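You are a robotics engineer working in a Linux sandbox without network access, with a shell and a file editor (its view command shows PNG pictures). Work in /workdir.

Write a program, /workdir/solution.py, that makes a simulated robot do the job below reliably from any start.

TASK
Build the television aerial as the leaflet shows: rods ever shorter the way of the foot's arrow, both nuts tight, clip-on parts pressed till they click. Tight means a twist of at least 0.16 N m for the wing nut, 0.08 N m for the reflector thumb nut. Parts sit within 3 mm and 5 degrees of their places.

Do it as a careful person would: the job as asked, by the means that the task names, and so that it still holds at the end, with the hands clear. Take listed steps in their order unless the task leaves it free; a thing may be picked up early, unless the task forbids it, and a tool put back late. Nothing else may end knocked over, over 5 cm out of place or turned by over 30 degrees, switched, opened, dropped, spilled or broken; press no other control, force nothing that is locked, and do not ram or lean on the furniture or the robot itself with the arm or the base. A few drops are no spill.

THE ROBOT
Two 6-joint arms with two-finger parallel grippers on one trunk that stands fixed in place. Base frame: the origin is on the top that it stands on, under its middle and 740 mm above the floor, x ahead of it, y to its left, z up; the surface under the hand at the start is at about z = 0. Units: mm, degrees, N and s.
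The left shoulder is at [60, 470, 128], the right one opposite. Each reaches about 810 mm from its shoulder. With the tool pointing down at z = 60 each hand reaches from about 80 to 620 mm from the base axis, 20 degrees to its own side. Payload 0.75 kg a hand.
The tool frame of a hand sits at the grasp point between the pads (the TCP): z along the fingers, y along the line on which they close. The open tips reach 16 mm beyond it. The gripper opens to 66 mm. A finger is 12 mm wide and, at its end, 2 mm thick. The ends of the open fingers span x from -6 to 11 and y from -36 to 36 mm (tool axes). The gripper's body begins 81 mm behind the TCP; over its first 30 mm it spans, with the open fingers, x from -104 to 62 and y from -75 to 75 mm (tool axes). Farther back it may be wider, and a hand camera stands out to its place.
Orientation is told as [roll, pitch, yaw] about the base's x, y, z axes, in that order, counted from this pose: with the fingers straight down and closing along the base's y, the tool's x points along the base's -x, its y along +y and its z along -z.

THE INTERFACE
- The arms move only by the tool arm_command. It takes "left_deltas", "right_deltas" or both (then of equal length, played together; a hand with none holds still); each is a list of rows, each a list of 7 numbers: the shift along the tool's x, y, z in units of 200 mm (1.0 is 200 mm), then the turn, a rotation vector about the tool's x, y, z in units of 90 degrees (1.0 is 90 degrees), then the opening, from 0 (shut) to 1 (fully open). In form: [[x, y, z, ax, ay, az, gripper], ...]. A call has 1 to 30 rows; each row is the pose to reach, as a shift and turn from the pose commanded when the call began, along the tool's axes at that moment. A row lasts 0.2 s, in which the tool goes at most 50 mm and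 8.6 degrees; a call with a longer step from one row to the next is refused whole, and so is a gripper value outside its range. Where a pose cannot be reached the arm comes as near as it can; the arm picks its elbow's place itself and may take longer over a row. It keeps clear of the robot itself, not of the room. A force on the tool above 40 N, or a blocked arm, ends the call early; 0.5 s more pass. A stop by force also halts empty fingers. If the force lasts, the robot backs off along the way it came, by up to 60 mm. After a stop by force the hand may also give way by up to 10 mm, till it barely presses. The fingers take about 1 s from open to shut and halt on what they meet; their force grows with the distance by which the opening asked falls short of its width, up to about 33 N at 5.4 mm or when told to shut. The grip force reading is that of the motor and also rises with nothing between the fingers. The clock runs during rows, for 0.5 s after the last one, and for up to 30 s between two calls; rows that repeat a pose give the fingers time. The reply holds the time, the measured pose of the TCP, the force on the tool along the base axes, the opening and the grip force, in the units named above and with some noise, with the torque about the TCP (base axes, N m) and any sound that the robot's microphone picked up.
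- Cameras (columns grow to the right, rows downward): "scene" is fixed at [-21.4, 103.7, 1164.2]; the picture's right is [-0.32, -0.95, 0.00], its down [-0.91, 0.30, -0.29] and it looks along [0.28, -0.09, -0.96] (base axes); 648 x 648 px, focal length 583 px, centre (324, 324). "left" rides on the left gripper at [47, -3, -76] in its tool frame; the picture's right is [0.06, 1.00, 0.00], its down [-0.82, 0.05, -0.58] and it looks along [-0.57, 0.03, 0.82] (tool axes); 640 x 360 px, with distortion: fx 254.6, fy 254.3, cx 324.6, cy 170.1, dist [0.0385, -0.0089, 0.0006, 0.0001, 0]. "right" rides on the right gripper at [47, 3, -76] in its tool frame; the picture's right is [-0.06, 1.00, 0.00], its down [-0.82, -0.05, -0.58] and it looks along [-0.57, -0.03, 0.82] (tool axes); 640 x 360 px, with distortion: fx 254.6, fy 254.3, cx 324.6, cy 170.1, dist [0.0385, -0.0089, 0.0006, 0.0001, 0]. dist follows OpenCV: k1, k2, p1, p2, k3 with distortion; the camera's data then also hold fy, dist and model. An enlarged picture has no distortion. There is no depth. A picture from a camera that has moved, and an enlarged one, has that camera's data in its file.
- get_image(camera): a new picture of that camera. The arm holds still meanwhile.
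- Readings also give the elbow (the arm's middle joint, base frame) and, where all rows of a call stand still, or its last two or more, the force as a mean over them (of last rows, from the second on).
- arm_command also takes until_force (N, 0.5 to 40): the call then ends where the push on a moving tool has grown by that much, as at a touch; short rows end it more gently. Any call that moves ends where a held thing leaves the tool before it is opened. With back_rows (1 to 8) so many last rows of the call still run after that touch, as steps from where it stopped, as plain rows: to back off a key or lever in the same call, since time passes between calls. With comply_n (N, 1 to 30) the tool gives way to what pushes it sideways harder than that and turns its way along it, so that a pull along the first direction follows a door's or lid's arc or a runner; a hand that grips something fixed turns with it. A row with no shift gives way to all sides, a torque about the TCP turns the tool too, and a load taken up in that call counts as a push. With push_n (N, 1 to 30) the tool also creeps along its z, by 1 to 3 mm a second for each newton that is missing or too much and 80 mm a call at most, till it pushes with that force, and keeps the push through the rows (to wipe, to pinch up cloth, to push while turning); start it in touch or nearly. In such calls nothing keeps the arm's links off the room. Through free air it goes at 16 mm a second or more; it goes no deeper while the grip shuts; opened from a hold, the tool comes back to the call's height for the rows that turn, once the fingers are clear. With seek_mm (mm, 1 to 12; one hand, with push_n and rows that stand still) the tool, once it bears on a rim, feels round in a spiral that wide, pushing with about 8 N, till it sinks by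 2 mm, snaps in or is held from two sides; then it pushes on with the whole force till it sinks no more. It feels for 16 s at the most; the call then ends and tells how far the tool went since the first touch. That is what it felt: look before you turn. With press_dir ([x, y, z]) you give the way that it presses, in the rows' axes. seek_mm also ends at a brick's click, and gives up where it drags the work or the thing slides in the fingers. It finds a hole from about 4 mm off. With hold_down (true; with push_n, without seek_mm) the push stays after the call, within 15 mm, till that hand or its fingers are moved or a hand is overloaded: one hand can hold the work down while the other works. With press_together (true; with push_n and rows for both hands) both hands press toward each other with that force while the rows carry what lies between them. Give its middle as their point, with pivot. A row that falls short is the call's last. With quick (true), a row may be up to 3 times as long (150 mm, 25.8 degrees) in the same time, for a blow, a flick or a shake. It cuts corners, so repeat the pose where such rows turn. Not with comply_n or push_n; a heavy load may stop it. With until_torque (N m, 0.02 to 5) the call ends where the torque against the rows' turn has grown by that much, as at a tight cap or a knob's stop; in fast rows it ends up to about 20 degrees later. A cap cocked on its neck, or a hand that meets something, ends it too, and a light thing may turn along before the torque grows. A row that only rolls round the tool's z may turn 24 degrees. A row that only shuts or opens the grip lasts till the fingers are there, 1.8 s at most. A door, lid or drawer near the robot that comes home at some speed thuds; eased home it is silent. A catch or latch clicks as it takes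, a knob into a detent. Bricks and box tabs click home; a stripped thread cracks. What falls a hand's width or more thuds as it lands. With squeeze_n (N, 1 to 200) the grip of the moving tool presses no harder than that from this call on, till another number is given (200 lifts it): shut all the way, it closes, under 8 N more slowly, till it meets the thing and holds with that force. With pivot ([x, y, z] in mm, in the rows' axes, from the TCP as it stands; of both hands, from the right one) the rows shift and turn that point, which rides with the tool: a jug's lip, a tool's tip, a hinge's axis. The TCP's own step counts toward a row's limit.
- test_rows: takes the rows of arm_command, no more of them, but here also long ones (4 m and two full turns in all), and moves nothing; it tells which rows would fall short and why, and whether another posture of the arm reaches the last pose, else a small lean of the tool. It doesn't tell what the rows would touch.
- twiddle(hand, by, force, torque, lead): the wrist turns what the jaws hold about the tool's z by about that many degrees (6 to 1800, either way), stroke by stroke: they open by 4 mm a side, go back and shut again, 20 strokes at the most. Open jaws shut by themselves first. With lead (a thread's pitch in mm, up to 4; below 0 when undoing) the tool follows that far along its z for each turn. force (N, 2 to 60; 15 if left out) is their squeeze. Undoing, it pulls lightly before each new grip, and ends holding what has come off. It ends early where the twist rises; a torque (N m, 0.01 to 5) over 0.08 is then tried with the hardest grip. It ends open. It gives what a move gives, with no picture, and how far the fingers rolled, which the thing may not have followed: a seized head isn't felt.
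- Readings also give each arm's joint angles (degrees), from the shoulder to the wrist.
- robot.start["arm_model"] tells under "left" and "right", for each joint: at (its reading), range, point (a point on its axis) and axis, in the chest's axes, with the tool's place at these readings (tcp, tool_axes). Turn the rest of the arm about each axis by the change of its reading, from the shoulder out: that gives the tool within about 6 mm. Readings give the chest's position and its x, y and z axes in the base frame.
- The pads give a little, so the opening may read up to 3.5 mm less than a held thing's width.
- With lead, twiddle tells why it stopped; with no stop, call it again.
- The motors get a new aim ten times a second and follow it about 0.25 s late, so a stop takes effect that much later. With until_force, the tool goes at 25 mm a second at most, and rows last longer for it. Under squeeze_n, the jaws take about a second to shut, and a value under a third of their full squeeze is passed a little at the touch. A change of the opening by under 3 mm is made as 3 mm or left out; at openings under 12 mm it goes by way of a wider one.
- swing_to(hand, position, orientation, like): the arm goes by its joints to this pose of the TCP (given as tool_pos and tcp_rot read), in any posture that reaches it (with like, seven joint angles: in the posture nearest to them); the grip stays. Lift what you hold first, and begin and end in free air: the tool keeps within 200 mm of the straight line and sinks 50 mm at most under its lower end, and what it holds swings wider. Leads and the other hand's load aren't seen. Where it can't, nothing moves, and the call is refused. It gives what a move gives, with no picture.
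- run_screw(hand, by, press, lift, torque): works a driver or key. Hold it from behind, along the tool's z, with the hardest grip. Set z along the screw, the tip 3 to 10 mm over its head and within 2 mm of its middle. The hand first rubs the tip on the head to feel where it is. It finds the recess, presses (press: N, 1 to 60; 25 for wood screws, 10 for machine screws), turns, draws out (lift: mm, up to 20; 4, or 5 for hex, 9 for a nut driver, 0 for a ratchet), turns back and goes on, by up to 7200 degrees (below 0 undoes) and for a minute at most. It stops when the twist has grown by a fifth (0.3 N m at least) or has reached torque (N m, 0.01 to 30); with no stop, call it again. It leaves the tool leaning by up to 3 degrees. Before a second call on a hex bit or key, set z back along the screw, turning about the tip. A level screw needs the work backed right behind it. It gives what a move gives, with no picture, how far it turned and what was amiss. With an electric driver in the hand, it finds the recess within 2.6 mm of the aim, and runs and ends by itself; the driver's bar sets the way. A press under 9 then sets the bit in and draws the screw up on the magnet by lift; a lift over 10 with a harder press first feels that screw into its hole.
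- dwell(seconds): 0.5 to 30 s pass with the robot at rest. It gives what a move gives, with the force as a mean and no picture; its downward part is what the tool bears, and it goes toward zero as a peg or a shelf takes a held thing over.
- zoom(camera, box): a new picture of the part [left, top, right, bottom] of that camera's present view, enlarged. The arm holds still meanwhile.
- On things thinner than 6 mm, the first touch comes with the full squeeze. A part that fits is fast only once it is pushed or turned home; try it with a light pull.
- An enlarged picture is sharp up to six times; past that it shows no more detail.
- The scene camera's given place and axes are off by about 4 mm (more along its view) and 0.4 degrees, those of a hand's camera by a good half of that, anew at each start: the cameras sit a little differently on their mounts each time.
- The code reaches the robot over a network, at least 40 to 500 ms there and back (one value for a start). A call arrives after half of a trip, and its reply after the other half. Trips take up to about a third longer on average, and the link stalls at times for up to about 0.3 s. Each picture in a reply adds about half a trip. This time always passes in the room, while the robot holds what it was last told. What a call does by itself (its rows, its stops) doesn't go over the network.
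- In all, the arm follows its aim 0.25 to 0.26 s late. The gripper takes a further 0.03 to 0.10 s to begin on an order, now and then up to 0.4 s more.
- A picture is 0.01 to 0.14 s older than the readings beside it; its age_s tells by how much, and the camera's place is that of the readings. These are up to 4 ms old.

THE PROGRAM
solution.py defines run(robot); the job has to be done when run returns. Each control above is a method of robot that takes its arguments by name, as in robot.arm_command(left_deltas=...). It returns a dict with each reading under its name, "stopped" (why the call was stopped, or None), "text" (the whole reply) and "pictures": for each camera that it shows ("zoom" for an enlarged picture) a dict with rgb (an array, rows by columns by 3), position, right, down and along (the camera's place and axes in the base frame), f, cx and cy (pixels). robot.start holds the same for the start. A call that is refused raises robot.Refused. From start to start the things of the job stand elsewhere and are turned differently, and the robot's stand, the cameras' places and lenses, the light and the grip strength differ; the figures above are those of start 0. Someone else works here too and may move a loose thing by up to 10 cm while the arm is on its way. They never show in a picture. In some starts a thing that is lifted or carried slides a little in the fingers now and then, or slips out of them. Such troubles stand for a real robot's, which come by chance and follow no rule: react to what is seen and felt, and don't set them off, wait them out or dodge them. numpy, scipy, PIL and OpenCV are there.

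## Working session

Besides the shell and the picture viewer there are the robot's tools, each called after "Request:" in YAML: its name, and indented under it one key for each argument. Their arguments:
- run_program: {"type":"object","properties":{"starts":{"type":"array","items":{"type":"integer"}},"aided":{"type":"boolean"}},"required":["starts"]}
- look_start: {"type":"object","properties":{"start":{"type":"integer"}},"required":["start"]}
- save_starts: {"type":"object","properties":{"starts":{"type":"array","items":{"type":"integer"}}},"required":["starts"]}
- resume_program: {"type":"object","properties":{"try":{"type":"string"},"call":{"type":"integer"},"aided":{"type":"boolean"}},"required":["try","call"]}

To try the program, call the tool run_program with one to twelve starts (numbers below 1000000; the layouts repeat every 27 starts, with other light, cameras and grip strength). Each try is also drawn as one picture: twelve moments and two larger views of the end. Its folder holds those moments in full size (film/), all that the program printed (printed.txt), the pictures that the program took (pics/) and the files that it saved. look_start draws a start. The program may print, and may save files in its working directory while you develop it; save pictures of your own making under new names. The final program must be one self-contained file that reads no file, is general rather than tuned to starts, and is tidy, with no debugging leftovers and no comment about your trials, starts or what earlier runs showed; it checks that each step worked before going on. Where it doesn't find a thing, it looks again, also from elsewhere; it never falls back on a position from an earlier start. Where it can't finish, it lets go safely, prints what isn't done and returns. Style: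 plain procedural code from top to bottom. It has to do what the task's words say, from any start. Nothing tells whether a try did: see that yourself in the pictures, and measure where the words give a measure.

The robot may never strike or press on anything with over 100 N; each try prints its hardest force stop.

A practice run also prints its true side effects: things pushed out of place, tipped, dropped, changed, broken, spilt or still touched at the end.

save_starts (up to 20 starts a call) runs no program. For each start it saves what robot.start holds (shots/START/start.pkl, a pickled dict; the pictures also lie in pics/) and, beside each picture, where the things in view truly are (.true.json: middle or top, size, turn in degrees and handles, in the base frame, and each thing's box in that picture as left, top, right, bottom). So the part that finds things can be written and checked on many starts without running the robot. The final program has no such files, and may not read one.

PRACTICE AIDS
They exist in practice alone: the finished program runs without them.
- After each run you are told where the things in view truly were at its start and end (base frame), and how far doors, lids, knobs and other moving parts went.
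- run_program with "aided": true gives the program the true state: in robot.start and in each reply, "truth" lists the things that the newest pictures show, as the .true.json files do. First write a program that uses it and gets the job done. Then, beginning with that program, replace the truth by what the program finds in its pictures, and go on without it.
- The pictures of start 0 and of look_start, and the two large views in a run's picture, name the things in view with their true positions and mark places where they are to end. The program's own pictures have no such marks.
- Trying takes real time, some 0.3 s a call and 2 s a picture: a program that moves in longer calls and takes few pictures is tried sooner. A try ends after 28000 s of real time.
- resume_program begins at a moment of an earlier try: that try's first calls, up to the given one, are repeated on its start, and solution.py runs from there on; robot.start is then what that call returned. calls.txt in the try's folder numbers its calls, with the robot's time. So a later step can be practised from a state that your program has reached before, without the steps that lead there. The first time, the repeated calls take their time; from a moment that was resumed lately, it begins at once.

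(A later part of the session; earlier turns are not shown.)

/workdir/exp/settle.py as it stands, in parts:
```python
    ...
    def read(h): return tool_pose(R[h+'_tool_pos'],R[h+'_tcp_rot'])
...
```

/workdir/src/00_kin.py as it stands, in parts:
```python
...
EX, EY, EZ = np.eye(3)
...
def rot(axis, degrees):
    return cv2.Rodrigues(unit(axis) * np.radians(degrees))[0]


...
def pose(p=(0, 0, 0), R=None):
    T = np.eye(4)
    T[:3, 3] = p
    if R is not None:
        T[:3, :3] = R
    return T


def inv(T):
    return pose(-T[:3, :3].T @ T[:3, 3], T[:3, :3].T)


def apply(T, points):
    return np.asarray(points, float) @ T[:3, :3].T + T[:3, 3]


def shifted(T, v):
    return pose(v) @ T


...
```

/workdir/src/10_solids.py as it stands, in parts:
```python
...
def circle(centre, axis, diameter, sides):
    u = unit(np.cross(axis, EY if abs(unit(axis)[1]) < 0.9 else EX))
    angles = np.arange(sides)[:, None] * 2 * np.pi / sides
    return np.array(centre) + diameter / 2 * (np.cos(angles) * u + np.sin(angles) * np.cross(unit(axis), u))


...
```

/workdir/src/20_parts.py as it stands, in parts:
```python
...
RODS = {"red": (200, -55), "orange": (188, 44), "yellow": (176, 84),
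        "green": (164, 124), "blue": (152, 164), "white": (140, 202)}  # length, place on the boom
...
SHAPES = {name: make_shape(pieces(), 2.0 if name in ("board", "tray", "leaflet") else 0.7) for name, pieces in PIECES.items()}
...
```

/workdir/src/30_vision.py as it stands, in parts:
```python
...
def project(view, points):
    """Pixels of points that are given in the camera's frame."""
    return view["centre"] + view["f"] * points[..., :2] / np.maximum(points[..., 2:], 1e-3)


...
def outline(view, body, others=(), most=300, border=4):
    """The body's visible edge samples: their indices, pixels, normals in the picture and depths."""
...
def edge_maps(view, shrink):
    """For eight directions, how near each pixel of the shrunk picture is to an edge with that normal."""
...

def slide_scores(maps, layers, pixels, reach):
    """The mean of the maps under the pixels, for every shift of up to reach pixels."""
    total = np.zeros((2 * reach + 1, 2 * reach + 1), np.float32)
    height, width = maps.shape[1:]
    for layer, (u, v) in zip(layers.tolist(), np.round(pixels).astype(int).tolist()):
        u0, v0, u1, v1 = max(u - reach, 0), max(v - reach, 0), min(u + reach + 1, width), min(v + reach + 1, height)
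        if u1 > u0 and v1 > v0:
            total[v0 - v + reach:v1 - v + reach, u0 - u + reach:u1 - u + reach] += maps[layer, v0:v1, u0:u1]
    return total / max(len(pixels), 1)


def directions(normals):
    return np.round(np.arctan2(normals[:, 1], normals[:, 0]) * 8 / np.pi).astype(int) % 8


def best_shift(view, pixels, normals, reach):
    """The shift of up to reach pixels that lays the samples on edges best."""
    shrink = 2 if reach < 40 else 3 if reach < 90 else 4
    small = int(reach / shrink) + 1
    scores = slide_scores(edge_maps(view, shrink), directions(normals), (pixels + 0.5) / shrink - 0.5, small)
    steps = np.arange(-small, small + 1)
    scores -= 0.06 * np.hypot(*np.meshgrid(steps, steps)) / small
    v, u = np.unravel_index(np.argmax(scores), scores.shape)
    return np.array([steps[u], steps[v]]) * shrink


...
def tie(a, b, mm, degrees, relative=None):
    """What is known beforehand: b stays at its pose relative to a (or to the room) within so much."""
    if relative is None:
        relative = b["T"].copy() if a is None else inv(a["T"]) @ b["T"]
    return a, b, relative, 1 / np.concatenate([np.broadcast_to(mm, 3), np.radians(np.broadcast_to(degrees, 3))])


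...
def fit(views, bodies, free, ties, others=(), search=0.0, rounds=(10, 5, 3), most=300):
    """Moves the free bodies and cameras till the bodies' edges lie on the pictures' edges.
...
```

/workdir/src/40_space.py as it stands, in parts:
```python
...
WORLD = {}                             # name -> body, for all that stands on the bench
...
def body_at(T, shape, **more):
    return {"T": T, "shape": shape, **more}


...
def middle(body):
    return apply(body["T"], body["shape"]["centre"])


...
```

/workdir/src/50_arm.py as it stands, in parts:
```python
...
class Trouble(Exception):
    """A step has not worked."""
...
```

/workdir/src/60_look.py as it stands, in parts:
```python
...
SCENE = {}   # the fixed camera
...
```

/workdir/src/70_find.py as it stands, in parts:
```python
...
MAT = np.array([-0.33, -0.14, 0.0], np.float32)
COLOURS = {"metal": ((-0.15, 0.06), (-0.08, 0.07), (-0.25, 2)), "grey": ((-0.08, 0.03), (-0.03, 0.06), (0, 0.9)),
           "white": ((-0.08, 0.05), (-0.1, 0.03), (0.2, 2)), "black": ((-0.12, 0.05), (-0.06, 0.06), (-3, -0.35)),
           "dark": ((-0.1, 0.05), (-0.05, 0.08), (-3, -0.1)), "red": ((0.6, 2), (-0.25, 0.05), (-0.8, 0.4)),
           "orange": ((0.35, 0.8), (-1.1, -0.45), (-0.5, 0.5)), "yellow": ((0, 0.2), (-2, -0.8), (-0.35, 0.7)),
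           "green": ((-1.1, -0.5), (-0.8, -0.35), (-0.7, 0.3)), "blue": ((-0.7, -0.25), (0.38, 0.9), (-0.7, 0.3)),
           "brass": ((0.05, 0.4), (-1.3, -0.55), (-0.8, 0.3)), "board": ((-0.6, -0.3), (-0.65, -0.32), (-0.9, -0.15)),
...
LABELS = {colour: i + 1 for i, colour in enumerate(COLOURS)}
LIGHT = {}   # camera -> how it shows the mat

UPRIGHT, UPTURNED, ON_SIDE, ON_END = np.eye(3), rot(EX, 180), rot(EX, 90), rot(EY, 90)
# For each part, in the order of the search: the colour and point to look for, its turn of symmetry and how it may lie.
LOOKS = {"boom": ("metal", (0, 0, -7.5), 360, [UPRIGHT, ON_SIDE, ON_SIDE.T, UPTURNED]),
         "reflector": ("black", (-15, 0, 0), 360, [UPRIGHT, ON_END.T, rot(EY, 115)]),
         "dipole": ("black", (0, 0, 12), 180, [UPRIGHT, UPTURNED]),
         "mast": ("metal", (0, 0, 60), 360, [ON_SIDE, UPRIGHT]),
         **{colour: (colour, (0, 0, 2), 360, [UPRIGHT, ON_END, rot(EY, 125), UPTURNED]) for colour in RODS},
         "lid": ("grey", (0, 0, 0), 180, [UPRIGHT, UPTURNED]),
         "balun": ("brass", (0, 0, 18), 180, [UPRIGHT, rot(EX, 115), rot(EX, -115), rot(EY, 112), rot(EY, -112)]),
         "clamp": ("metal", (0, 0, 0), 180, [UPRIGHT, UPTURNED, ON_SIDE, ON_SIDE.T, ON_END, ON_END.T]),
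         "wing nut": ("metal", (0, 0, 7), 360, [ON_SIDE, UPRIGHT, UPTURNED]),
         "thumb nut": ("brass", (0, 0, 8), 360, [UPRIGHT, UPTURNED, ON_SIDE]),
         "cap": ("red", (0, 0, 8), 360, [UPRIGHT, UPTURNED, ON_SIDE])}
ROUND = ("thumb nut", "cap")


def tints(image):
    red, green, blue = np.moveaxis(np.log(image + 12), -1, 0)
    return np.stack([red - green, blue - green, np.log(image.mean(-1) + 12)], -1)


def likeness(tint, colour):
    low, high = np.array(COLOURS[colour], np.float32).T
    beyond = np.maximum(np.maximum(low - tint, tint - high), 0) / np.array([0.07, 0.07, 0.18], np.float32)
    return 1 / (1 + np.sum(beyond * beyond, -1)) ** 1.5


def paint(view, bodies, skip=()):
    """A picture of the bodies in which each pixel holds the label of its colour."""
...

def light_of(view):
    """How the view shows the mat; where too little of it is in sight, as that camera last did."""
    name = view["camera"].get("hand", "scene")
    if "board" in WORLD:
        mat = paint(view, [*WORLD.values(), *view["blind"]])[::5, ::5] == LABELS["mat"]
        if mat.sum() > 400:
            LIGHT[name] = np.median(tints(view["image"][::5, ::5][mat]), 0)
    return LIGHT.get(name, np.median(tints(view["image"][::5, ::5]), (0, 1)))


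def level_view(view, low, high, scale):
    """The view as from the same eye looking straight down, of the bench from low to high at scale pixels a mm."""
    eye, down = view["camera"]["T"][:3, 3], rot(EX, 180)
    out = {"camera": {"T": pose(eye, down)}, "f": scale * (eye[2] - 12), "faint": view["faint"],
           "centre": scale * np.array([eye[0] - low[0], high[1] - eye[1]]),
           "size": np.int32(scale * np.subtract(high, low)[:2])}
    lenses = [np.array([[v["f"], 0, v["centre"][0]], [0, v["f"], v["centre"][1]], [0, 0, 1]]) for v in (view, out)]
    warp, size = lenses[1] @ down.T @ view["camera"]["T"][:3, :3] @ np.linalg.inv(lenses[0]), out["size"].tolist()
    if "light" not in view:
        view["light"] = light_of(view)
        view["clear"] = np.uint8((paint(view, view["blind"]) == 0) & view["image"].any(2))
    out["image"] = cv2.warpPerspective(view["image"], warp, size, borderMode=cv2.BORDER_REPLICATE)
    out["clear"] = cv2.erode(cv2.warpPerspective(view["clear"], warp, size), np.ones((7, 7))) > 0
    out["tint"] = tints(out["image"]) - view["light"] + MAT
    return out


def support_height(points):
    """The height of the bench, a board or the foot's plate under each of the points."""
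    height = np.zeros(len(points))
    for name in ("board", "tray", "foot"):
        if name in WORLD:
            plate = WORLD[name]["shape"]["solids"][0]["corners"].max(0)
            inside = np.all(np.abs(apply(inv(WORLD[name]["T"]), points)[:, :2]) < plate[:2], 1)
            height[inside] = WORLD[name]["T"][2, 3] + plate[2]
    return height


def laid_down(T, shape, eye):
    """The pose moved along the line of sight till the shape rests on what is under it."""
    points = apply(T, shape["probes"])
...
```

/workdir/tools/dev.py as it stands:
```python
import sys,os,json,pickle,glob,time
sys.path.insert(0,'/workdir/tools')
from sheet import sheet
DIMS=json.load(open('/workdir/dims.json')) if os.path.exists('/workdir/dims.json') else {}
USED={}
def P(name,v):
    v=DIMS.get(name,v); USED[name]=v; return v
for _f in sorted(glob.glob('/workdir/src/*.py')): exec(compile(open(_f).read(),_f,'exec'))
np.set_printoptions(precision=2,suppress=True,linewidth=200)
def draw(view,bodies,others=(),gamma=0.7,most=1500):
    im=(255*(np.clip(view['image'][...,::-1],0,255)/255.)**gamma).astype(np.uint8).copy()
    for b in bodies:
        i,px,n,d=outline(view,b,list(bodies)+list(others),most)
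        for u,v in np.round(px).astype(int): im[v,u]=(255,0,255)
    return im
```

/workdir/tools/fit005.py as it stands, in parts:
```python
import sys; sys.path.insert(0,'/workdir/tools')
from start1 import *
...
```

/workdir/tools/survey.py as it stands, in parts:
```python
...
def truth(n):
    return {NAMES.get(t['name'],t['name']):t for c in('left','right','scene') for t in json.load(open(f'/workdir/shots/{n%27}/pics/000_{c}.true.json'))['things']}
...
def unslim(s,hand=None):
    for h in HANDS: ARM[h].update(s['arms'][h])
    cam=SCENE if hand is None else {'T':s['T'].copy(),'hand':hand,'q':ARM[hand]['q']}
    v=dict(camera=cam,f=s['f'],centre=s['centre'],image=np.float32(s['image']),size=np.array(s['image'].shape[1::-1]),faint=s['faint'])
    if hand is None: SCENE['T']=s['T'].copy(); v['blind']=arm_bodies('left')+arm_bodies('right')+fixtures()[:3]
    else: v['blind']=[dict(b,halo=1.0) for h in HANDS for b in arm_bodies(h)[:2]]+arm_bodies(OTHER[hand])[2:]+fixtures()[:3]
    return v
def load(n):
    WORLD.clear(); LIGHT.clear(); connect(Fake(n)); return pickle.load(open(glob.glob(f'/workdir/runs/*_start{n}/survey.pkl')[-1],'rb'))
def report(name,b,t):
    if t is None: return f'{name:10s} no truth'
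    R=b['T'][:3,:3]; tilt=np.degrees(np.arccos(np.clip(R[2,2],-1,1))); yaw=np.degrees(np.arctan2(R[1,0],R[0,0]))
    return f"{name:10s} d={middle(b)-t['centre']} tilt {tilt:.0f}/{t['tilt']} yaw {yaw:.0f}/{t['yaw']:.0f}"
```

View /tmp/v/a.png

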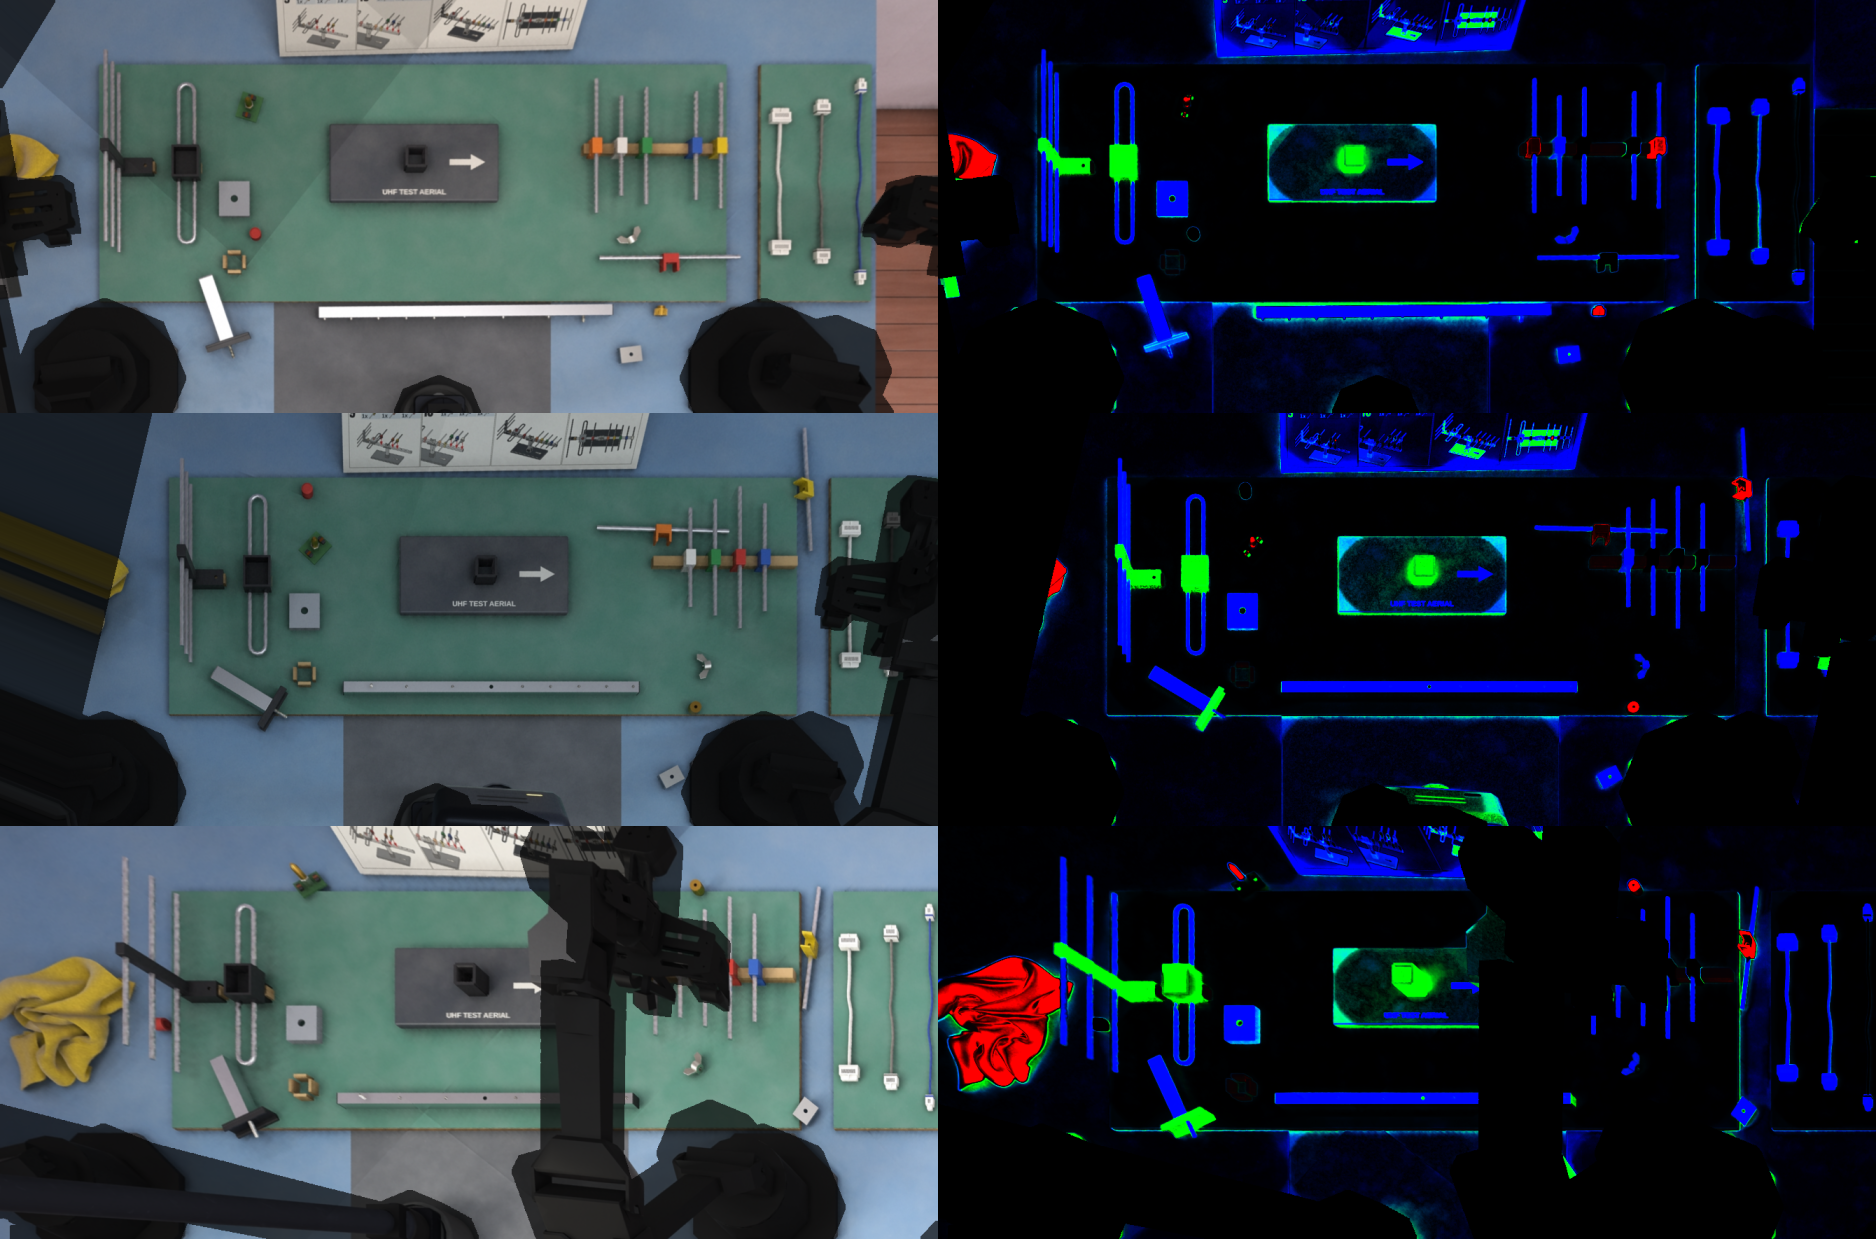

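```bash
cd /workdir && python - <<'E'
s=open('src/70_find.py').read()
a=s.index('UPRIGHT, UPTURNED'); b=s.index('def tints')
s=s[:a]+'''UPRIGHT, UPTURNED, ON_SIDE, ON_END = np.eye(3), rot(EX, 180), rot(EX, 90), rot(EY, 90)
# For each part, in the order of the search: the colour and the point to look for, and the ways in which it may lie,
# each with the turn about the vertical after which it looks the same again.
LOOKS = {"foot": ("black", (0, 0, 30), [(rot(EZ, yaw), 90) for yaw in (0, 90, 180, 270)]),
         "dipole": ("black", (0, 0, 12), [(UPRIGHT, 180), (UPTURNED, 180)]),
         "reflector": ("black", (-15, 0, 0), [(UPRIGHT, 360), (ON_END.T, 360), (rot(EY, 115), 360)]),
         "lid": ("grey", (0, 0, 0), [(UPRIGHT, 180), (UPTURNED, 180)]),
         **{colour: (colour, (0, 0, 2), [(UPRIGHT, 180), (ON_END, 360), (rot(EY, 120), 360), (UPTURNED, 180)]) for colour in RODS},
         "boom": ("metal", (0, 0, -7.5), [(UPRIGHT, 180)]),
         "mast": ("metal", (0, 0, 70), [(ON_SIDE, 360), (UPRIGHT, 180)]),
         "balun": ("board", (0, 0, 2), [(UPRIGHT, 180), (rot(EX, 120), 360), (rot(EY, 116), 360)]),
         "clamp": ("metal", (0, 0, 0), [(UPRIGHT, 180), (UPTURNED, 180), (ON_SIDE, 360), (ON_END, 360)]),
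         "wing nut": ("metal", (0, 0, 7), [(ON_SIDE, 360), (UPRIGHT, 180), (UPTURNED, 180)]),
         "thumb nut": ("brass", (0, 0, 8), [(UPRIGHT, 1), (UPTURNED, 1), (ON_SIDE, 360)]),
         "cap": ("red", (0, 0, 8), [(UPRIGHT, 1), (UPTURNED, 1), (ON_SIDE, 360)])}
PLATES = ("mat", "dark")   # colours of faces on which things may lie


'''+s[b:]
a=s.index('def light_of'); 
s=s[:a]+'''def light_of(view):
    """How the view shows the mat; where too little of it is in sight, as that camera last did."""
    name, tint = view["camera"].get("hand", "scene"), tints(view["image"][::5, ::5])
    if "board" in WORLD:
        mat = paint(view, [*WORLD.values(), *view["blind"]])[::5, ::5] == LABELS["mat"]
        if mat.sum() > 400:
            LIGHT[name] = np.median(tint[mat], 0)
    green = tint[..., 0] + tint[..., 1]
    return LIGHT.get(name, np.median(tint[green <= np.percentile(green, 20)], 0))


def level_view(view, low, high, scale, known=()):
    """The view as from the same eye looking straight down, of the bench from low to high at scale pixels a mm."""
    eye, down = view["camera"]["T"][:3, 3], UPTURNED
    out = {"camera": {"T": pose(eye, down)}, "f": scale * (eye[2] - 12), "faint": view["faint"], "scale": scale,
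           "centre": scale * np.array([eye[0] - low[0], high[1] - eye[1]]),
           "size": np.int32(scale * np.subtract(high, low)[:2])}
    lenses = [np.array([[v["f"], 0, v["centre"][0]], [0, v["f"], v["centre"][1]], [0, 0, 1]]) for v in (view, out)]
    warp, size = lenses[1] @ down.T @ view["camera"]["T"][:3, :3] @ np.linalg.inv(lenses[0]), out["size"].tolist()
    if "light" not in view:
        view["light"] = light_of(view)
        view["clear"] = cv2.erode(np.uint8((paint(view, view["blind"]) == 0) & view["image"].any(2)), np.ones((9, 9)))
    out["image"] = cv2.warpPerspective(view["image"], warp, size, borderMode=cv2.BORDER_REPLICATE)
    out["clear"] = cv2.warpPerspective(view["clear"], warp, size) > 0
    out["free"] = out["clear"] & (cv2.dilate(paint(out, known, PLATES), np.ones((3, 3))) == 0)
    out["tint"] = tints(out["image"]) - view["light"] + MAT
    coarse = cv2.resize(np.uint8(np.clip(128 + 80 * out["tint"], 0, 255)), None, fx=0.33 / scale, fy=0.33 / scale)
    ground = (np.float32(cv2.resize(cv2.medianBlur(coarse, 27), size)) - 128) / 80
    out["odd"] = np.minimum(np.linalg.norm((out["tint"] - ground) * np.float32([5, 5, 3]), axis=2), 1)
    return out


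def support_height(points):
    """The height of the bench, a board or the foot's plate under each of the points."""
    height = np.zeros(len(points))
    for name in ("board", "tray", "foot"):
        if name in WORLD:
            plate = WORLD[name]["shape"]["solids"][0]["corners"].max(0)
            inside = np.all(np.abs(apply(inv(WORLD[name]["T"]), points)[:, :2]) < plate[:2], 1)
            height[inside] = WORLD[name]["T"][2, 3] + plate[2]
    return height


def laid_down(T, shape, eye):
    """The pose moved along the line of sight till the shape rests on what is under it."""
    points = apply(T, shape["probes"])
    ray = eye - apply(T, shape["centre"])
    return shifted(T, ray / ray[2] * np.max(support_height(points) - points[:, 2]))


def slide(level, shape, T, reach, near=None):
    """Slides the shape over the level view by up to reach mm; gives the best score and pose.

    With near (a pixel), only what lies round that counts."""
    body, reach = body_at(T, shape), int(reach * level["scale"])
    if ("maps", id(shape)) not in level:
        wanted = {solid["colour"] for solid in shape["solids"]}
        colours = [np.where(level["free"], likeness(level["tint"], c), np.float32(0.25)) if c in wanted else None for c in COLOURS]
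        level["maps", id(shape)] = np.where(level["free"], edge_maps(level, 1), np.float32(0.25)), colours
    edges, colours = level["maps", id(shape)]
    _, pixels, normals, _ = outline(level, body, most=150 if near is None else 500, border=-reach)
    labels = paint(dict(level, f=level["f"] / 2, centre=level["centre"] / 2, size=level["size"] // 2), [body])
    inside = cv2.findNonZero(labels)
    inside = np.zeros((0, 2), int) if inside is None else inside.reshape(-1, 2)
    if near is not None:
        keep = np.flatnonzero(np.linalg.norm(pixels - near, axis=1) < 36 * level["scale"])
        pixels, normals = pixels[keep[::1 + len(keep) // 70]], normals[keep[::1 + len(keep) // 70]]
        inside = inside[np.linalg.norm(2 * inside - near, axis=1) < 36 * level["scale"]]
    if len(pixels) < 8 or not len(inside):
        return 0, T
    found = labels[inside[:, 1], inside[:, 0]]
    groups = [inside[found == label] for label in np.unique(found)]
    inside = np.vstack([g[np.linspace(0, len(g) - 1, 6 + 30 * len(g) // len(inside)).astype(int)] for g in groups])
    scores = (0.6 * slide_scores(edges, directions(normals), pixels, reach, level["size"])
              + 0.4 * slide_scores(colours, labels[inside[:, 1], inside[:, 0]] - 1, 2 * inside, reach, level["size"]))
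    v, u = np.unravel_index(np.argmax(scores), scores.shape)
    mm = (level["camera"]["T"][2, 3] - middle(body)[2]) / level["f"]
    return scores[v, u], shifted(T, mm * np.array([u - reach, reach - v, 0]))


def best_slide(level, shape, poses, reach, near=None):
    return max((slide(level, shape, T, reach, near) for T in poses), key=lambda result: result[0])


def turns_about(T, point, angles):
    return [pose(point, rot(EZ, angle)) @ pose(-point) @ T for angle in angles]


def boom_guesses(level, T, eye):
    """From a pose that lies somewhere along the boom, its likely poses either way round and on any face."""
    shape = SHAPES["boom"]
    for _ in range(2):
        T = best_slide(level, shape, [T @ pose(EX * x) for x in range(-200, 201, 20)], 11)[1]
        score, T = best_slide(level, shape, turns_about(T, T[:3, 3], np.arange(-3, 4) * 0.4), 4)
    axis = T @ pose(-7.5 * EZ)
    return [(score, laid_down(axis @ pose(R=rot(EZ, yaw) @ rot(EX, roll)) @ pose(7.5 * EZ), shape, eye))
            for yaw in (0, 180) for roll in (0, 90, 180, 270)]


def guesses(view, name, spot, known, reach=10):
    """The likeliest poses, with scores, of the part whose marked point shows near this spot of the bench."""
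    _, anchor, rests = LOOKS[name]
    shape, eye = SHAPES[name], view["camera"]["T"][:3, 3]
    large, half = shape["radius"] > 40, (2 if name == "boom" else 1.2) * shape["radius"] + reach + 35
    level = level_view(view, spot - half, spot + half, 1.0 if large else 1.5, known)
    near, found = project(level, apply(inv(level["camera"]["T"]), spot)) if large else None, []
    for rest, period in rests:
        starts = turns_about(pose(spot - rest @ anchor, rest), spot, range(0, period, 15))
        tries = [slide(level, shape, laid_down(T, shape, eye), reach, near) for T in starts]
        scores = np.array([score for score, _ in tries])
        peaks = np.flatnonzero((scores >= np.roll(scores, 1)) & (scores >= np.roll(scores, -1)) & (scores > 0.36))
        for score, T in (tries[i] for i in peaks[np.argsort(-scores[peaks])][:2]):
            for step in (4, 1.3) if large else (5,):
                score, T = best_slide(level, shape, turns_about(T, apply(T, anchor), np.arange(-2, 3) * step), 5)
            found.append((score, T))
    if name == "boom" and found:
        return boom_guesses(level, max(found, key=lambda f: f[0])[1], eye)
    return found


def seeds(level, name, count):
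    """The spots of the bench that stand out most in the colour of the part."""
    scale, like = level["scale"], likeness(level["tint"], LOOKS[name][0]) * level["odd"] * level["free"]
    wide = 45 if name in ("foot", "boom", "mast", "lid", "dipole") else 16
    strength = cv2.GaussianBlur(like, (0, 0), 5 * scale) - cv2.blur(like, (int(3.5 * wide * scale),) * 2)
    strength[paint(level, [WORLD[n] for n in ("tray", "foot") if n in WORLD]) > 0] *= 0.25
    out = []
    while len(out) < count and strength.max() > 0.05:
        v, u = np.unravel_index(np.argmax(strength), strength.shape)
        cv2.circle(strength, (int(u), int(v)), int(25 * scale), 0, -1)
        out.append(level["camera"]["T"][:3, 3] * [1, 1, 0] + [*((u, v) - level["centre"]) * [1, -1] / scale, 12])
    return out


def rest_tie(body):
    """A loose part lies on what is under it, about as flat as it does now."""
    up = np.abs(body["T"][2, :3])
    return tie(None, body, 6 - 5 * up ** 8, 10 - 2 * up)


def judge(view, name, T, known):
    """The part fitted to the view from this pose on, with a score of how well its edges and colours agree."""
    body, eye = body_at(T, SHAPES[name]), view["camera"]["T"][:3, 3]
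    for rounds in ((9, 6), (4, 3)):
        body["T"] = laid_down(body["T"], body["shape"], eye)
        _, matches = fit([view], [body], [body], [rest_tie(body)], known, rounds=rounds, most=800)
    if body["seen"] < 25:
        return dict(body, score=0.0, shown=0.0)
    low = middle(body) - 1.3 * body["shape"]["radius"] - 35
    level = level_view(view, low, 2 * middle(body) - low, 1.0 if body["shape"]["radius"] > 40 else 1.5, known)
    labels = paint(level, [body])
    parts = [(colour, (labels == label) & level["free"]) for colour, label in LABELS.items()]
    parts = [(likeness(level["tint"][where], colour).mean(), np.sqrt(where.sum())) for colour, where in parts if where.any()]
    ring = (cv2.dilate(labels, np.ones((11, 11))) > 0) & (cv2.dilate(labels, np.ones((5, 5))) == 0) & level["free"]
    spill = np.sum(likeness(level["tint"][ring], LOOKS[name][0]) * level["odd"][ring]) / (1 + ring.sum())
    colour = sum(like * weight for like, weight in parts) / (1e-6 + sum(weight for _, weight in parts))
    edges, shown = matches[0]["weight"].mean(), np.sum(level["free"] & (labels > 0)) / max(np.sum(labels > 0), 1)
    return dict(body, score=edges + 0.5 * (colour - spill), shown=shown, detail=(edges, colour, spill))


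def recognise(view, name, spots, known, reach=10):
    """The best fit of the part near any of the spots, or None."""
    found = sorted((g for spot in spots for g in guesses(view, name, spot, known, reach)), key=lambda g: -g[0])
    bodies = [judge(view, name, T, known) for score, T in found[:8] if score > max(0.42, found[0][0] - 0.12)]
    return max(bodies, key=lambda body: body["score"] + 0.2 * body["shown"], default=None)


def find_fixtures(view):
    """Finds the kit's board, the tray of leads and the leaflet, and corrects the fixed camera's pose by the board."""
    level = level_view(view, (-150, -1150), (850, 900), 0.4)
    score, T = best_slide(level, SHAPES["board"], [pose((340, 0, 0), rot(EZ, yaw)) for yaw in range(-100, -79, 2)], 330)
    board = WORLD["board"] = body_at(T, SHAPES["board"])
    fit([view], [board], [board, SCENE], [tie(None, SCENE, 5, 0.5), tie(None, board, (9, 9, 0.01), (0.01, 0.01, 2))],
        rounds=(14, 8, 4), most=600)
    if board["matched"] < 0.4:
        raise Trouble("the kit's board is not in sight")
    del view["light"]
    tray = body_at(slide(level, SHAPES["tray"], board["T"] @ pose((580, 0, 0)), 30)[1], SHAPES["tray"])
    cards = [body_at(board["T"] @ pose((x, 185, 0)), SHAPES["leaflet"]) for x in range(-150, 151, 50)]
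    for body in [tray] + cards:
        fit([view], [body], [body], [tie(None, body, (30, 30, 0.01), (0.01, 0.01, 3))], search=10 if body is tray else 40)
    WORLD.update(tray=tray, leaflet=max(cards, key=lambda card: card["matched"]))
'''
open('src/70_find.py','w').write(s)
s=open('src/30_vision.py').read()
s=s.replace('''def slide_scores(maps, layers, pixels, reach):''','''def slide_scores(maps, layers, pixels, reach, size):''').replace("    height, width = maps.shape[1:]\n","    width, height = map(int, size)\n").replace("maps[layer, v0:v1, u0:u1]","maps[layer][v0:v1, u0:u1]")
s=s.replace('''    scores = slide_scores(edge_maps(view, shrink), directions(normals), (pixels + 0.5) / shrink - 0.5, small)''','''    maps = edge_maps(view, shrink)
    scores = slide_scores(maps, directions(normals), (pixels + 0.5) / shrink - 0.5, small, maps.shape[:0:-1])''')
open('src/30_vision.py','w').write(s)
E
cat > /tmp/a.py <<'E'
import sys; sys.path.insert(0,'/workdir/tools')
from survey import *
for n in map(int,sys.argv[1:]):
    D=load(n); v=unslim(D['scene']); tr=truth(n); t0=time.time()
    find_fixtures(v); print(n,*[(k,b['T'][:3,3],round(b['matched'],2).item()) for k,b in WORLD.items()],round(time.time()-t0,1))
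    off=np.array([340,{11:-170,2:30,16:30}.get(n,-70),0])-WORLD['board']['T'][:3,3]
    for name in LOOKS:
        t0=time.time(); known=list(WORLD.values()); L=level_view(v,(10,-720),(600,620),1.0,known)
        b=recognise(v,name,seeds(L,name,4),known)
        if not b: print(name,'none'); continue
        print(report(name,dict(b,T=shifted(b['T'],off)),tr.get(name)),'| %.2f sh%.2f'%(b['score'],b['shown']),np.array(b.get('detail',0)),'t %.1f'%(time.time()-t0))
        if b['score']>0.85: WORLD[name]=b
E
export OMP_NUM_THREADS=1; python /tmp/a.py 2 5 9 > /tmp/o1 & python /tmp/a.py 14 16 11 >/tmp/o2; wait; cat /tmp/o1 /tmp/o2
```

```text
2 ('board', array([343.77,  29.62,  -0.  ]), 0.88) ('tray', array([ 347.08, -549.41,    0.  ]), 0.91) ('leaflet', array([516.15, 223.38,  -0.  ]), 0.5) 0.7
foot       no truth | 1.21 sh1.00 [0.74 0.93 0.01] t 0.8
dipole     d=[-1.96  0.62  0.33] tilt 1/0 yaw 90/-90 | 1.02 sh0.83 [0.59 0.88 0.01] t 0.8
reflector  d=[11.3  38.75  0.41] tilt 1/0 yaw 91/-90 | 0.87 sh0.96 [0.53 0.7  0.03] t 1.5
lid        d=[-2.03 -0.05  1.25] tilt 3/0 yaw 91/-90 | 1.27 sh1.00 [0.82 0.91 0.01] t 0.5
red        d=[ 1.84 -0.97  0.44] tilt 88/90 yaw -12/-5 | 1.01 sh1.00 [0.59 0.83 0.  ] t 0.7
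orange     d=[ 1.27 -0.45 -0.66] tilt 2/0 yaw 90/-90 | 1.06 sh0.76 [0.62 0.87 0.  ] t 0.9
yellow     d=[-224.13   81.27  -10.68] tilt 97/0 yaw 175/-90 | 0.70 sh1.00 [0.48 0.43 0.  ] t 0.9
green      d=[ 1.85 -0.19 -0.64] tilt 1/0 yaw 90/-90 | 1.04 sh0.72 [0.62 0.86 0.01] t 1.0
blue       d=[ 2.09 -0.35 -0.64] tilt 1/0 yaw 90/-90 | 0.97 sh0.70 [0.55 0.84 0.  ] t 0.5
white      d=[-224.4    17.84   -9.34] tilt 99/0 yaw -172/-90 | 0.72 sh1.00 [0.49 0.68 0.22] t 1.1
boom       d=[ 4.82 -1.24  6.81] tilt 172/90 yaw -89/91 | 1.13 sh1.00 [0.85 1.   0.45] t 2.2
mast       d=[7.99 1.59 2.09] tilt 98/96 yaw -71/-72 | 0.73 sh1.00 [0.6  0.59 0.34] t 0.7
balun      d=[-2.21  0.08  0.61] tilt 2/0 yaw 73/-107 | 1.00 sh1.00 [0.74 0.53 0.01] t 0.8
clamp      d=[ 1.75 -1.51 -0.38] tilt 1/0 yaw 98/-83 | 1.20 sh1.00 [0.81 0.97 0.2 ] t 0.7
wing nut   d=[ 1.2  -1.29 -0.14] tilt 92/90 yaw 121/120 | 1.22 sh1.00 [0.79 0.89 0.02] t 0.5
thumb nut  d=[ 1.92 -0.52  1.83] tilt 97/90 yaw -92/-94 | 1.18 sh1.00 [0.82 0.71 0.  ] t 0.5
cap        d=[-0.41 -0.16  0.26] tilt 167/0 yaw -12/-2 | 1.03 sh1.00 [0.59 0.88 0.  ] t 0.2
5 ('board', array([342.67, -60.77,   0.  ]), 0.88) ('tray', array([ 344.47, -644.47,   -0.  ]), 0.91) ('leaflet', array([524.1 , -69.81,   0.  ]), 0.66) 0.5
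foot       no truth | 1.20 sh1.00 [0.73 0.94 0.01] t 0.8
dipole     d=[-0.69  0.31  0.22] tilt 1/0 yaw 90/-90 | 1.18 sh0.83 [0.74 0.9  0.01] t 0.9
reflector  d=[21.17 39.04  0.62] tilt 1/0 yaw 90/-90 | 0.82 sh0.96 [0.53 0.62 0.03] t 1.4
lid        d=[-0.61  0.12  0.29] tilt 2/0 yaw 90/-90 | 1.29 sh1.00 [0.85 0.9  0.01] t 0.4
red        d=[ 1.26 -0.24 -0.75] tilt 0/0 yaw 90/-90 | 1.16 sh0.76 [0.73 0.86 0.  ] t 0.7
orange     d=[0.86 0.2  0.33] tilt 85/90 yaw 1/-6 | 0.96 sh1.00 [0.56 0.82 0.  ] t 1.0
yellow     d=[ 1.92 -0.74 -1.52] tilt 119/119 yaw 93/-87 | 1.19 sh1.00 [0.76 0.87 0.  ] t 0.9
green      d=[ 1.08 -0.17 -0.64] tilt 0/0 yaw 90/-90 | 1.19 sh0.68 [0.75 0.87 0.01] t 1.0
blue       d=[ 1.28 -0.19 -0.6 ] tilt 0/0 yaw 90/-90 | 1.17 sh0.71 [0.76 0.82 0.  ] t 0.8
white      d=[-304.47   20.53   -6.3 ] tilt 130/0 yaw -53/-90 | 0.60 sh1.00 [0.32 0.64 0.07] t 1.3
boom       d=[170.25 433.07  -2.99] tilt 179/0 yaw 180/-90 | 0.78 sh0.97 [0.5  0.61 0.03] t 2.3
mast       d=[-1.33 -0.61  0.55] tilt 88/89 yaw -31/-31 | 1.11 sh1.00 [0.71 0.85 0.06] t 0.6
balun      d=[-1.06  0.17  0.3 ] tilt 1/0 yaw 47/-133 | 1.00 sh1.00 [0.74 0.54 0.01] t 0.5
clamp      d=[122.73 453.72  14.34] tilt 73/0 yaw 91/118 | 0.93 sh1.00 [0.66 1.   0.47] t 0.8
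wing nut   d=[ 33.57 736.16   0.26] tilt 90/90 yaw -1/-171 | 0.77 sh1.00 [0.5  0.96 0.4 ] t 0.7
thumb nut  d=[ 1.28 -0.72 -0.01] tilt 2/0 yaw 4/-180 | 1.17 sh1.00 [0.83 0.69 0.  ] t 0.4
cap        d=[-0.22  0.55 -0.39] tilt 1/0 yaw -3/-77 | 1.14 sh1.00 [0.72 0.84 0.  ] t 0.2
9 ('board', array([334.52, -68.86,   0.  ]), 0.85) ('tray', array([ 337.72, -653.05,    0.  ]), 0.85) ('leaflet', array([509.38, 102.79,  -0.  ]), 0.52) 0.4
foot none
dipole     d=[-1.08  0.16  0.08] tilt 1/0 yaw 91/-90 | 1.18 sh0.84 [0.72 0.93 0.01] t 1.0
reflector  d=[-1.44 38.81  0.55] tilt 0/0 yaw 90/-90 | 1.10 sh0.95 [0.71 0.83 0.05] t 1.4
lid        d=[-0.7  -0.27 -0.16] tilt 0/0 yaw 90/-90 | 1.21 sh1.00 [0.82 0.79 0.01] t 0.4
red        d=[ 1.9   0.14 -0.67] tilt 1/0 yaw 90/-90 | 1.17 sh0.49 [0.74 0.84 0.  ] t 0.5
orange none
yellow     d=[ 2.89  0.23 -0.55] tilt 179/180 yaw 83/-97 | 1.21 sh1.00 [0.77 0.87 0.  ] t 0.9
green none
blue       d=[ 1.92  0.01 -0.55] tilt 1/0 yaw 90/-90 | 1.24 sh0.68 [0.81 0.87 0.  ] t 0.7
white      d=[-180.21  640.85   -0.61] tilt 118/0 yaw 129/-90 | 0.64 sh1.00 [0.38 0.72 0.19] t 1.1
boom       d=[-2.75 -5.36 -3.26] tilt 179/0 yaw 90/-90 | 1.18 sh0.71 [0.85 0.67 0.02] t 2.4
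mast       d=[-1.23 -0.69 -0.3 ] tilt 89/89 yaw -65/-65 | 1.03 sh1.00 [0.67 0.77 0.04] t 0.5
balun none
clamp      d=[ 1.66 -1.76  2.38] tilt 28/24 yaw 144/-35 | 1.25 sh1.00 [0.85 0.97 0.17] t 0.7
wing nut   d=[ 1.16 -0.25 -0.11] tilt 89/90 yaw 148/146 | 1.00 sh1.00 [0.71 0.6  0.01] t 0.6
thumb nut  d=[1.33 0.37 0.07] tilt 1/0 yaw -5/-70 | 1.10 sh1.00 [0.83 0.54 0.  ] t 0.4
cap        d=[-1.73 -2.62  0.71] tilt 91/90 yaw 1/-180 | 0.97 sh0.81 [0.69 0.55 0.  ] t 0.2
14 ('board', array([338.85, -70.13,   0.  ]), 0.79) ('tray', array([ 337.52, -653.91,    0.  ]), 0.94) ('leaflet', array([529.11, -83.02,  -0.  ]), 0.49) 0.8
foot none
dipole     d=[ 8.87 14.61  0.91] tilt 177/0 yaw 93/-90 | 0.85 sh0.84 [0.47 0.86 0.08] t 0.9
reflector  d=[0.96 0.03 0.32] tilt 0/0 yaw -87/-87 | 1.07 sh0.95 [0.63 0.91 0.03] t 1.5
lid        d=[ 0.47 -0.53  0.14] tilt 0/0 yaw 126/-54 | 1.22 sh1.00 [0.85 0.75 0.01] t 0.5
red        d=[-0.55  0.11 -1.01] tilt 2/0 yaw 90/-90 | 1.19 sh0.73 [0.75 0.87 0.  ] t 1.0
orange none
yellow     d=[-0.83 -0.19 -0.81] tilt 1/0 yaw 90/-90 | 1.26 sh0.70 [0.83 0.87 0.  ] t 1.1
green      d=[-0.52  0.08 -0.85] tilt 2/0 yaw 90/-90 | 1.19 sh0.69 [0.75 0.88 0.  ] t 0.9
blue       d=[-0.64  0.02 -0.88] tilt 1/0 yaw 90/-90 | 1.20 sh0.68 [0.77 0.86 0.  ] t 0.7
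white      d=[-181.73  433.94    4.82] tilt 170/0 yaw -1/-90 | 0.77 sh0.72 [0.43 0.84 0.15] t 1.1
boom       d=[-2.95 -5.61 -3.31] tilt 179/0 yaw 90/-90 | 1.19 sh0.56 [0.85 0.68 0.02] t 2.2
mast       d=[ 1.96  1.89 -1.42] tilt 84/84 yaw 52/52 | 0.96 sh1.00 [0.65 0.69 0.06] t 0.6
balun none
clamp      d=[-1.7  -0.39  0.97] tilt 26/22 yaw 90/89 | 1.24 sh1.00 [0.85 0.9  0.11] t 0.9
wing nut   d=[104.38 339.08   1.73] tilt 5/90 yaw 101/-16 | 0.75 sh0.98 [0.37 1.   0.24] t 0.7
thumb nut  d=[-1.1   0.13  0.14] tilt 0/0 yaw 0/-106 | 1.08 sh1.00 [0.79 0.56 0.  ] t 0.5
cap        d=[ 0.8   0.06 -0.52] tilt 1/0 yaw 4/142 | 1.21 sh1.00 [0.81 0.8  0.  ] t 0.3
16 ('board', array([339.66,  35.76,   0.  ]), 0.76) ('tray', array([ 339.2 , -538.98,   -0.  ]), 0.66) ('leaflet', array([529.68,   2.68,  -0.  ]), 0.45) 0.5
foot       no truth | 1.06 sh1.00 [0.6  0.94 0.01] t 0.9
dipole     d=[-218.21 -182.94   -6.12] tilt 8/0 yaw -5/-90 | 0.50 sh1.00 [0.22 0.65 0.09] t 0.8
reflector none
lid        d=[0.37 0.08 0.12] tilt 1/0 yaw 115/-66 | 1.24 sh1.00 [0.82 0.87 0.01] t 0.4
red        d=[-0.44  0.42 -0.77] tilt 2/0 yaw 90/-90 | 1.13 sh0.74 [0.7  0.87 0.  ] t 1.0
orange     d=[-0.11 -0.12 -0.93] tilt 0/0 yaw 90/-90 | 1.13 sh0.73 [0.7  0.88 0.  ] t 1.0
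yellow none
green      d=[-0.35  0.34 -0.71] tilt 1/0 yaw 90/-90 | 1.17 sh0.69 [0.71 0.92 0.01] t 0.9
blue       d=[-0.37  0.48 -0.75] tilt 2/0 yaw 90/-90 | 1.11 sh0.68 [0.69 0.85 0.  ] t 0.9
white      d=[0.06 1.34 0.75] tilt 91/90 yaw 7/177 | 1.01 sh0.89 [0.62 0.79 0.01] t 1.2
boom       d=[ 1.62  3.22 -7.93] tilt 169/0 yaw -83/-83 | 1.19 sh1.00 [0.82 0.97 0.23] t 2.3
mast       d=[-0.1   1.02  1.74] tilt 87/87 yaw 146/146 | 1.09 sh0.82 [0.79 0.9  0.29] t 0.5
balun      d=[-0.75  0.38  3.47] tilt 4/15 yaw 75/75 | 0.90 sh1.00 [0.64 0.54 0.01] t 0.7
clamp      d=[-0.6   1.65 -0.3 ] tilt 0/0 yaw 64/-117 | 1.18 sh1.00 [0.79 0.92 0.13] t 0.6
wing nut   d=[-0.02  0.99 -0.2 ] tilt 90/90 yaw 42/42 | 0.88 sh1.00 [0.65 0.67 0.21] t 0.6
thumb nut  d=[-0.57  1.51  0.11] tilt 1/0 yaw 2/177 | 1.11 sh1.00 [0.83 0.57 0.  ] t 0.4
cap        d=[ 0.95 -0.12 -0.32] tilt 1/0 yaw -12/11 | 1.16 sh1.00 [0.75 0.81 0.  ] t 0.3
11 ('board', array([ 355.3 , -177.76,    0.  ]), 0.8) ('tray', array([ 354.66, -756.49,    0.  ]), 0.57) ('leaflet', array([ 531.52, -147.27,   -0.  ]), 0.59) 0.4
foot       no truth | 1.15 sh1.00 [0.69 0.93 0.01] t 0.7
dipole     d=[-0.71  0.03  0.44] tilt 1/0 yaw 90/-90 | 1.22 sh0.84 [0.76 0.94 0.01] t 0.8
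reflector  d=[10.13 45.8   1.7 ] tilt 4/0 yaw 89/-90 | 0.77 sh0.98 [0.52 0.58 0.09] t 1.3
lid        d=[-0.44  0.07  1.04] tilt 4/0 yaw 130/-50 | 1.31 sh1.00 [0.86 0.91 0.01] t 0.5
red        d=[-0.66  1.55 -0.72] tilt 1/0 yaw 90/-90 | 1.18 sh0.59 [0.76 0.86 0.  ] t 0.7
orange     d=[-0.48  1.38 -0.74] tilt 1/0 yaw 90/-90 | 1.21 sh0.77 [0.78 0.86 0.  ] t 1.0
yellow none
green      d=[-0.77  0.94 -0.71] tilt 4/0 yaw 90/-90 | 1.19 sh0.74 [0.75 0.89 0.01] t 1.0
blue       d=[-0.93  1.68 -0.59] tilt 2/0 yaw 90/-90 | 1.10 sh0.59 [0.71 0.79 0.  ] t 0.5
white      d=[-0.83  3.53  5.37] tilt 122/90 yaw -69/81 | 1.24 sh1.00 [0.78 0.93 0.01] t 1.2
boom       d=[-0.52  3.98  0.22] tilt 172/6 yaw -80/-80 | 1.13 sh1.00 [0.86 1.   0.46] t 2.3
mast       d=[-0.25 -0.1  -0.27] tilt 89/89 yaw 141/141 | 1.18 sh1.00 [0.82 0.84 0.11] t 0.6
balun      d=[-1.07 -0.02  0.38] tilt 3/0 yaw 38/38 | 0.95 sh1.00 [0.72 0.47 0.01] t 0.6
clamp      no truth | 0.93 sh1.00 [0.64 0.88 0.31] t 0.8
wing nut   d=[-51.49 348.77  -0.34] tilt 176/90 yaw 125/101 | 0.60 sh1.00 [0.47 0.83 0.55] t 0.6
thumb nut  d=[-28.67 978.79  -6.76] tilt 104/0 yaw 20/141 | 0.73 sh1.00 [0.69 0.99 0.91] t 0.5
cap        d=[-0.41 -1.39  2.01] tilt 100/90 yaw 4/179 | 1.21 sh1.00 [0.8  0.83 0.  ] t 0.2
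```

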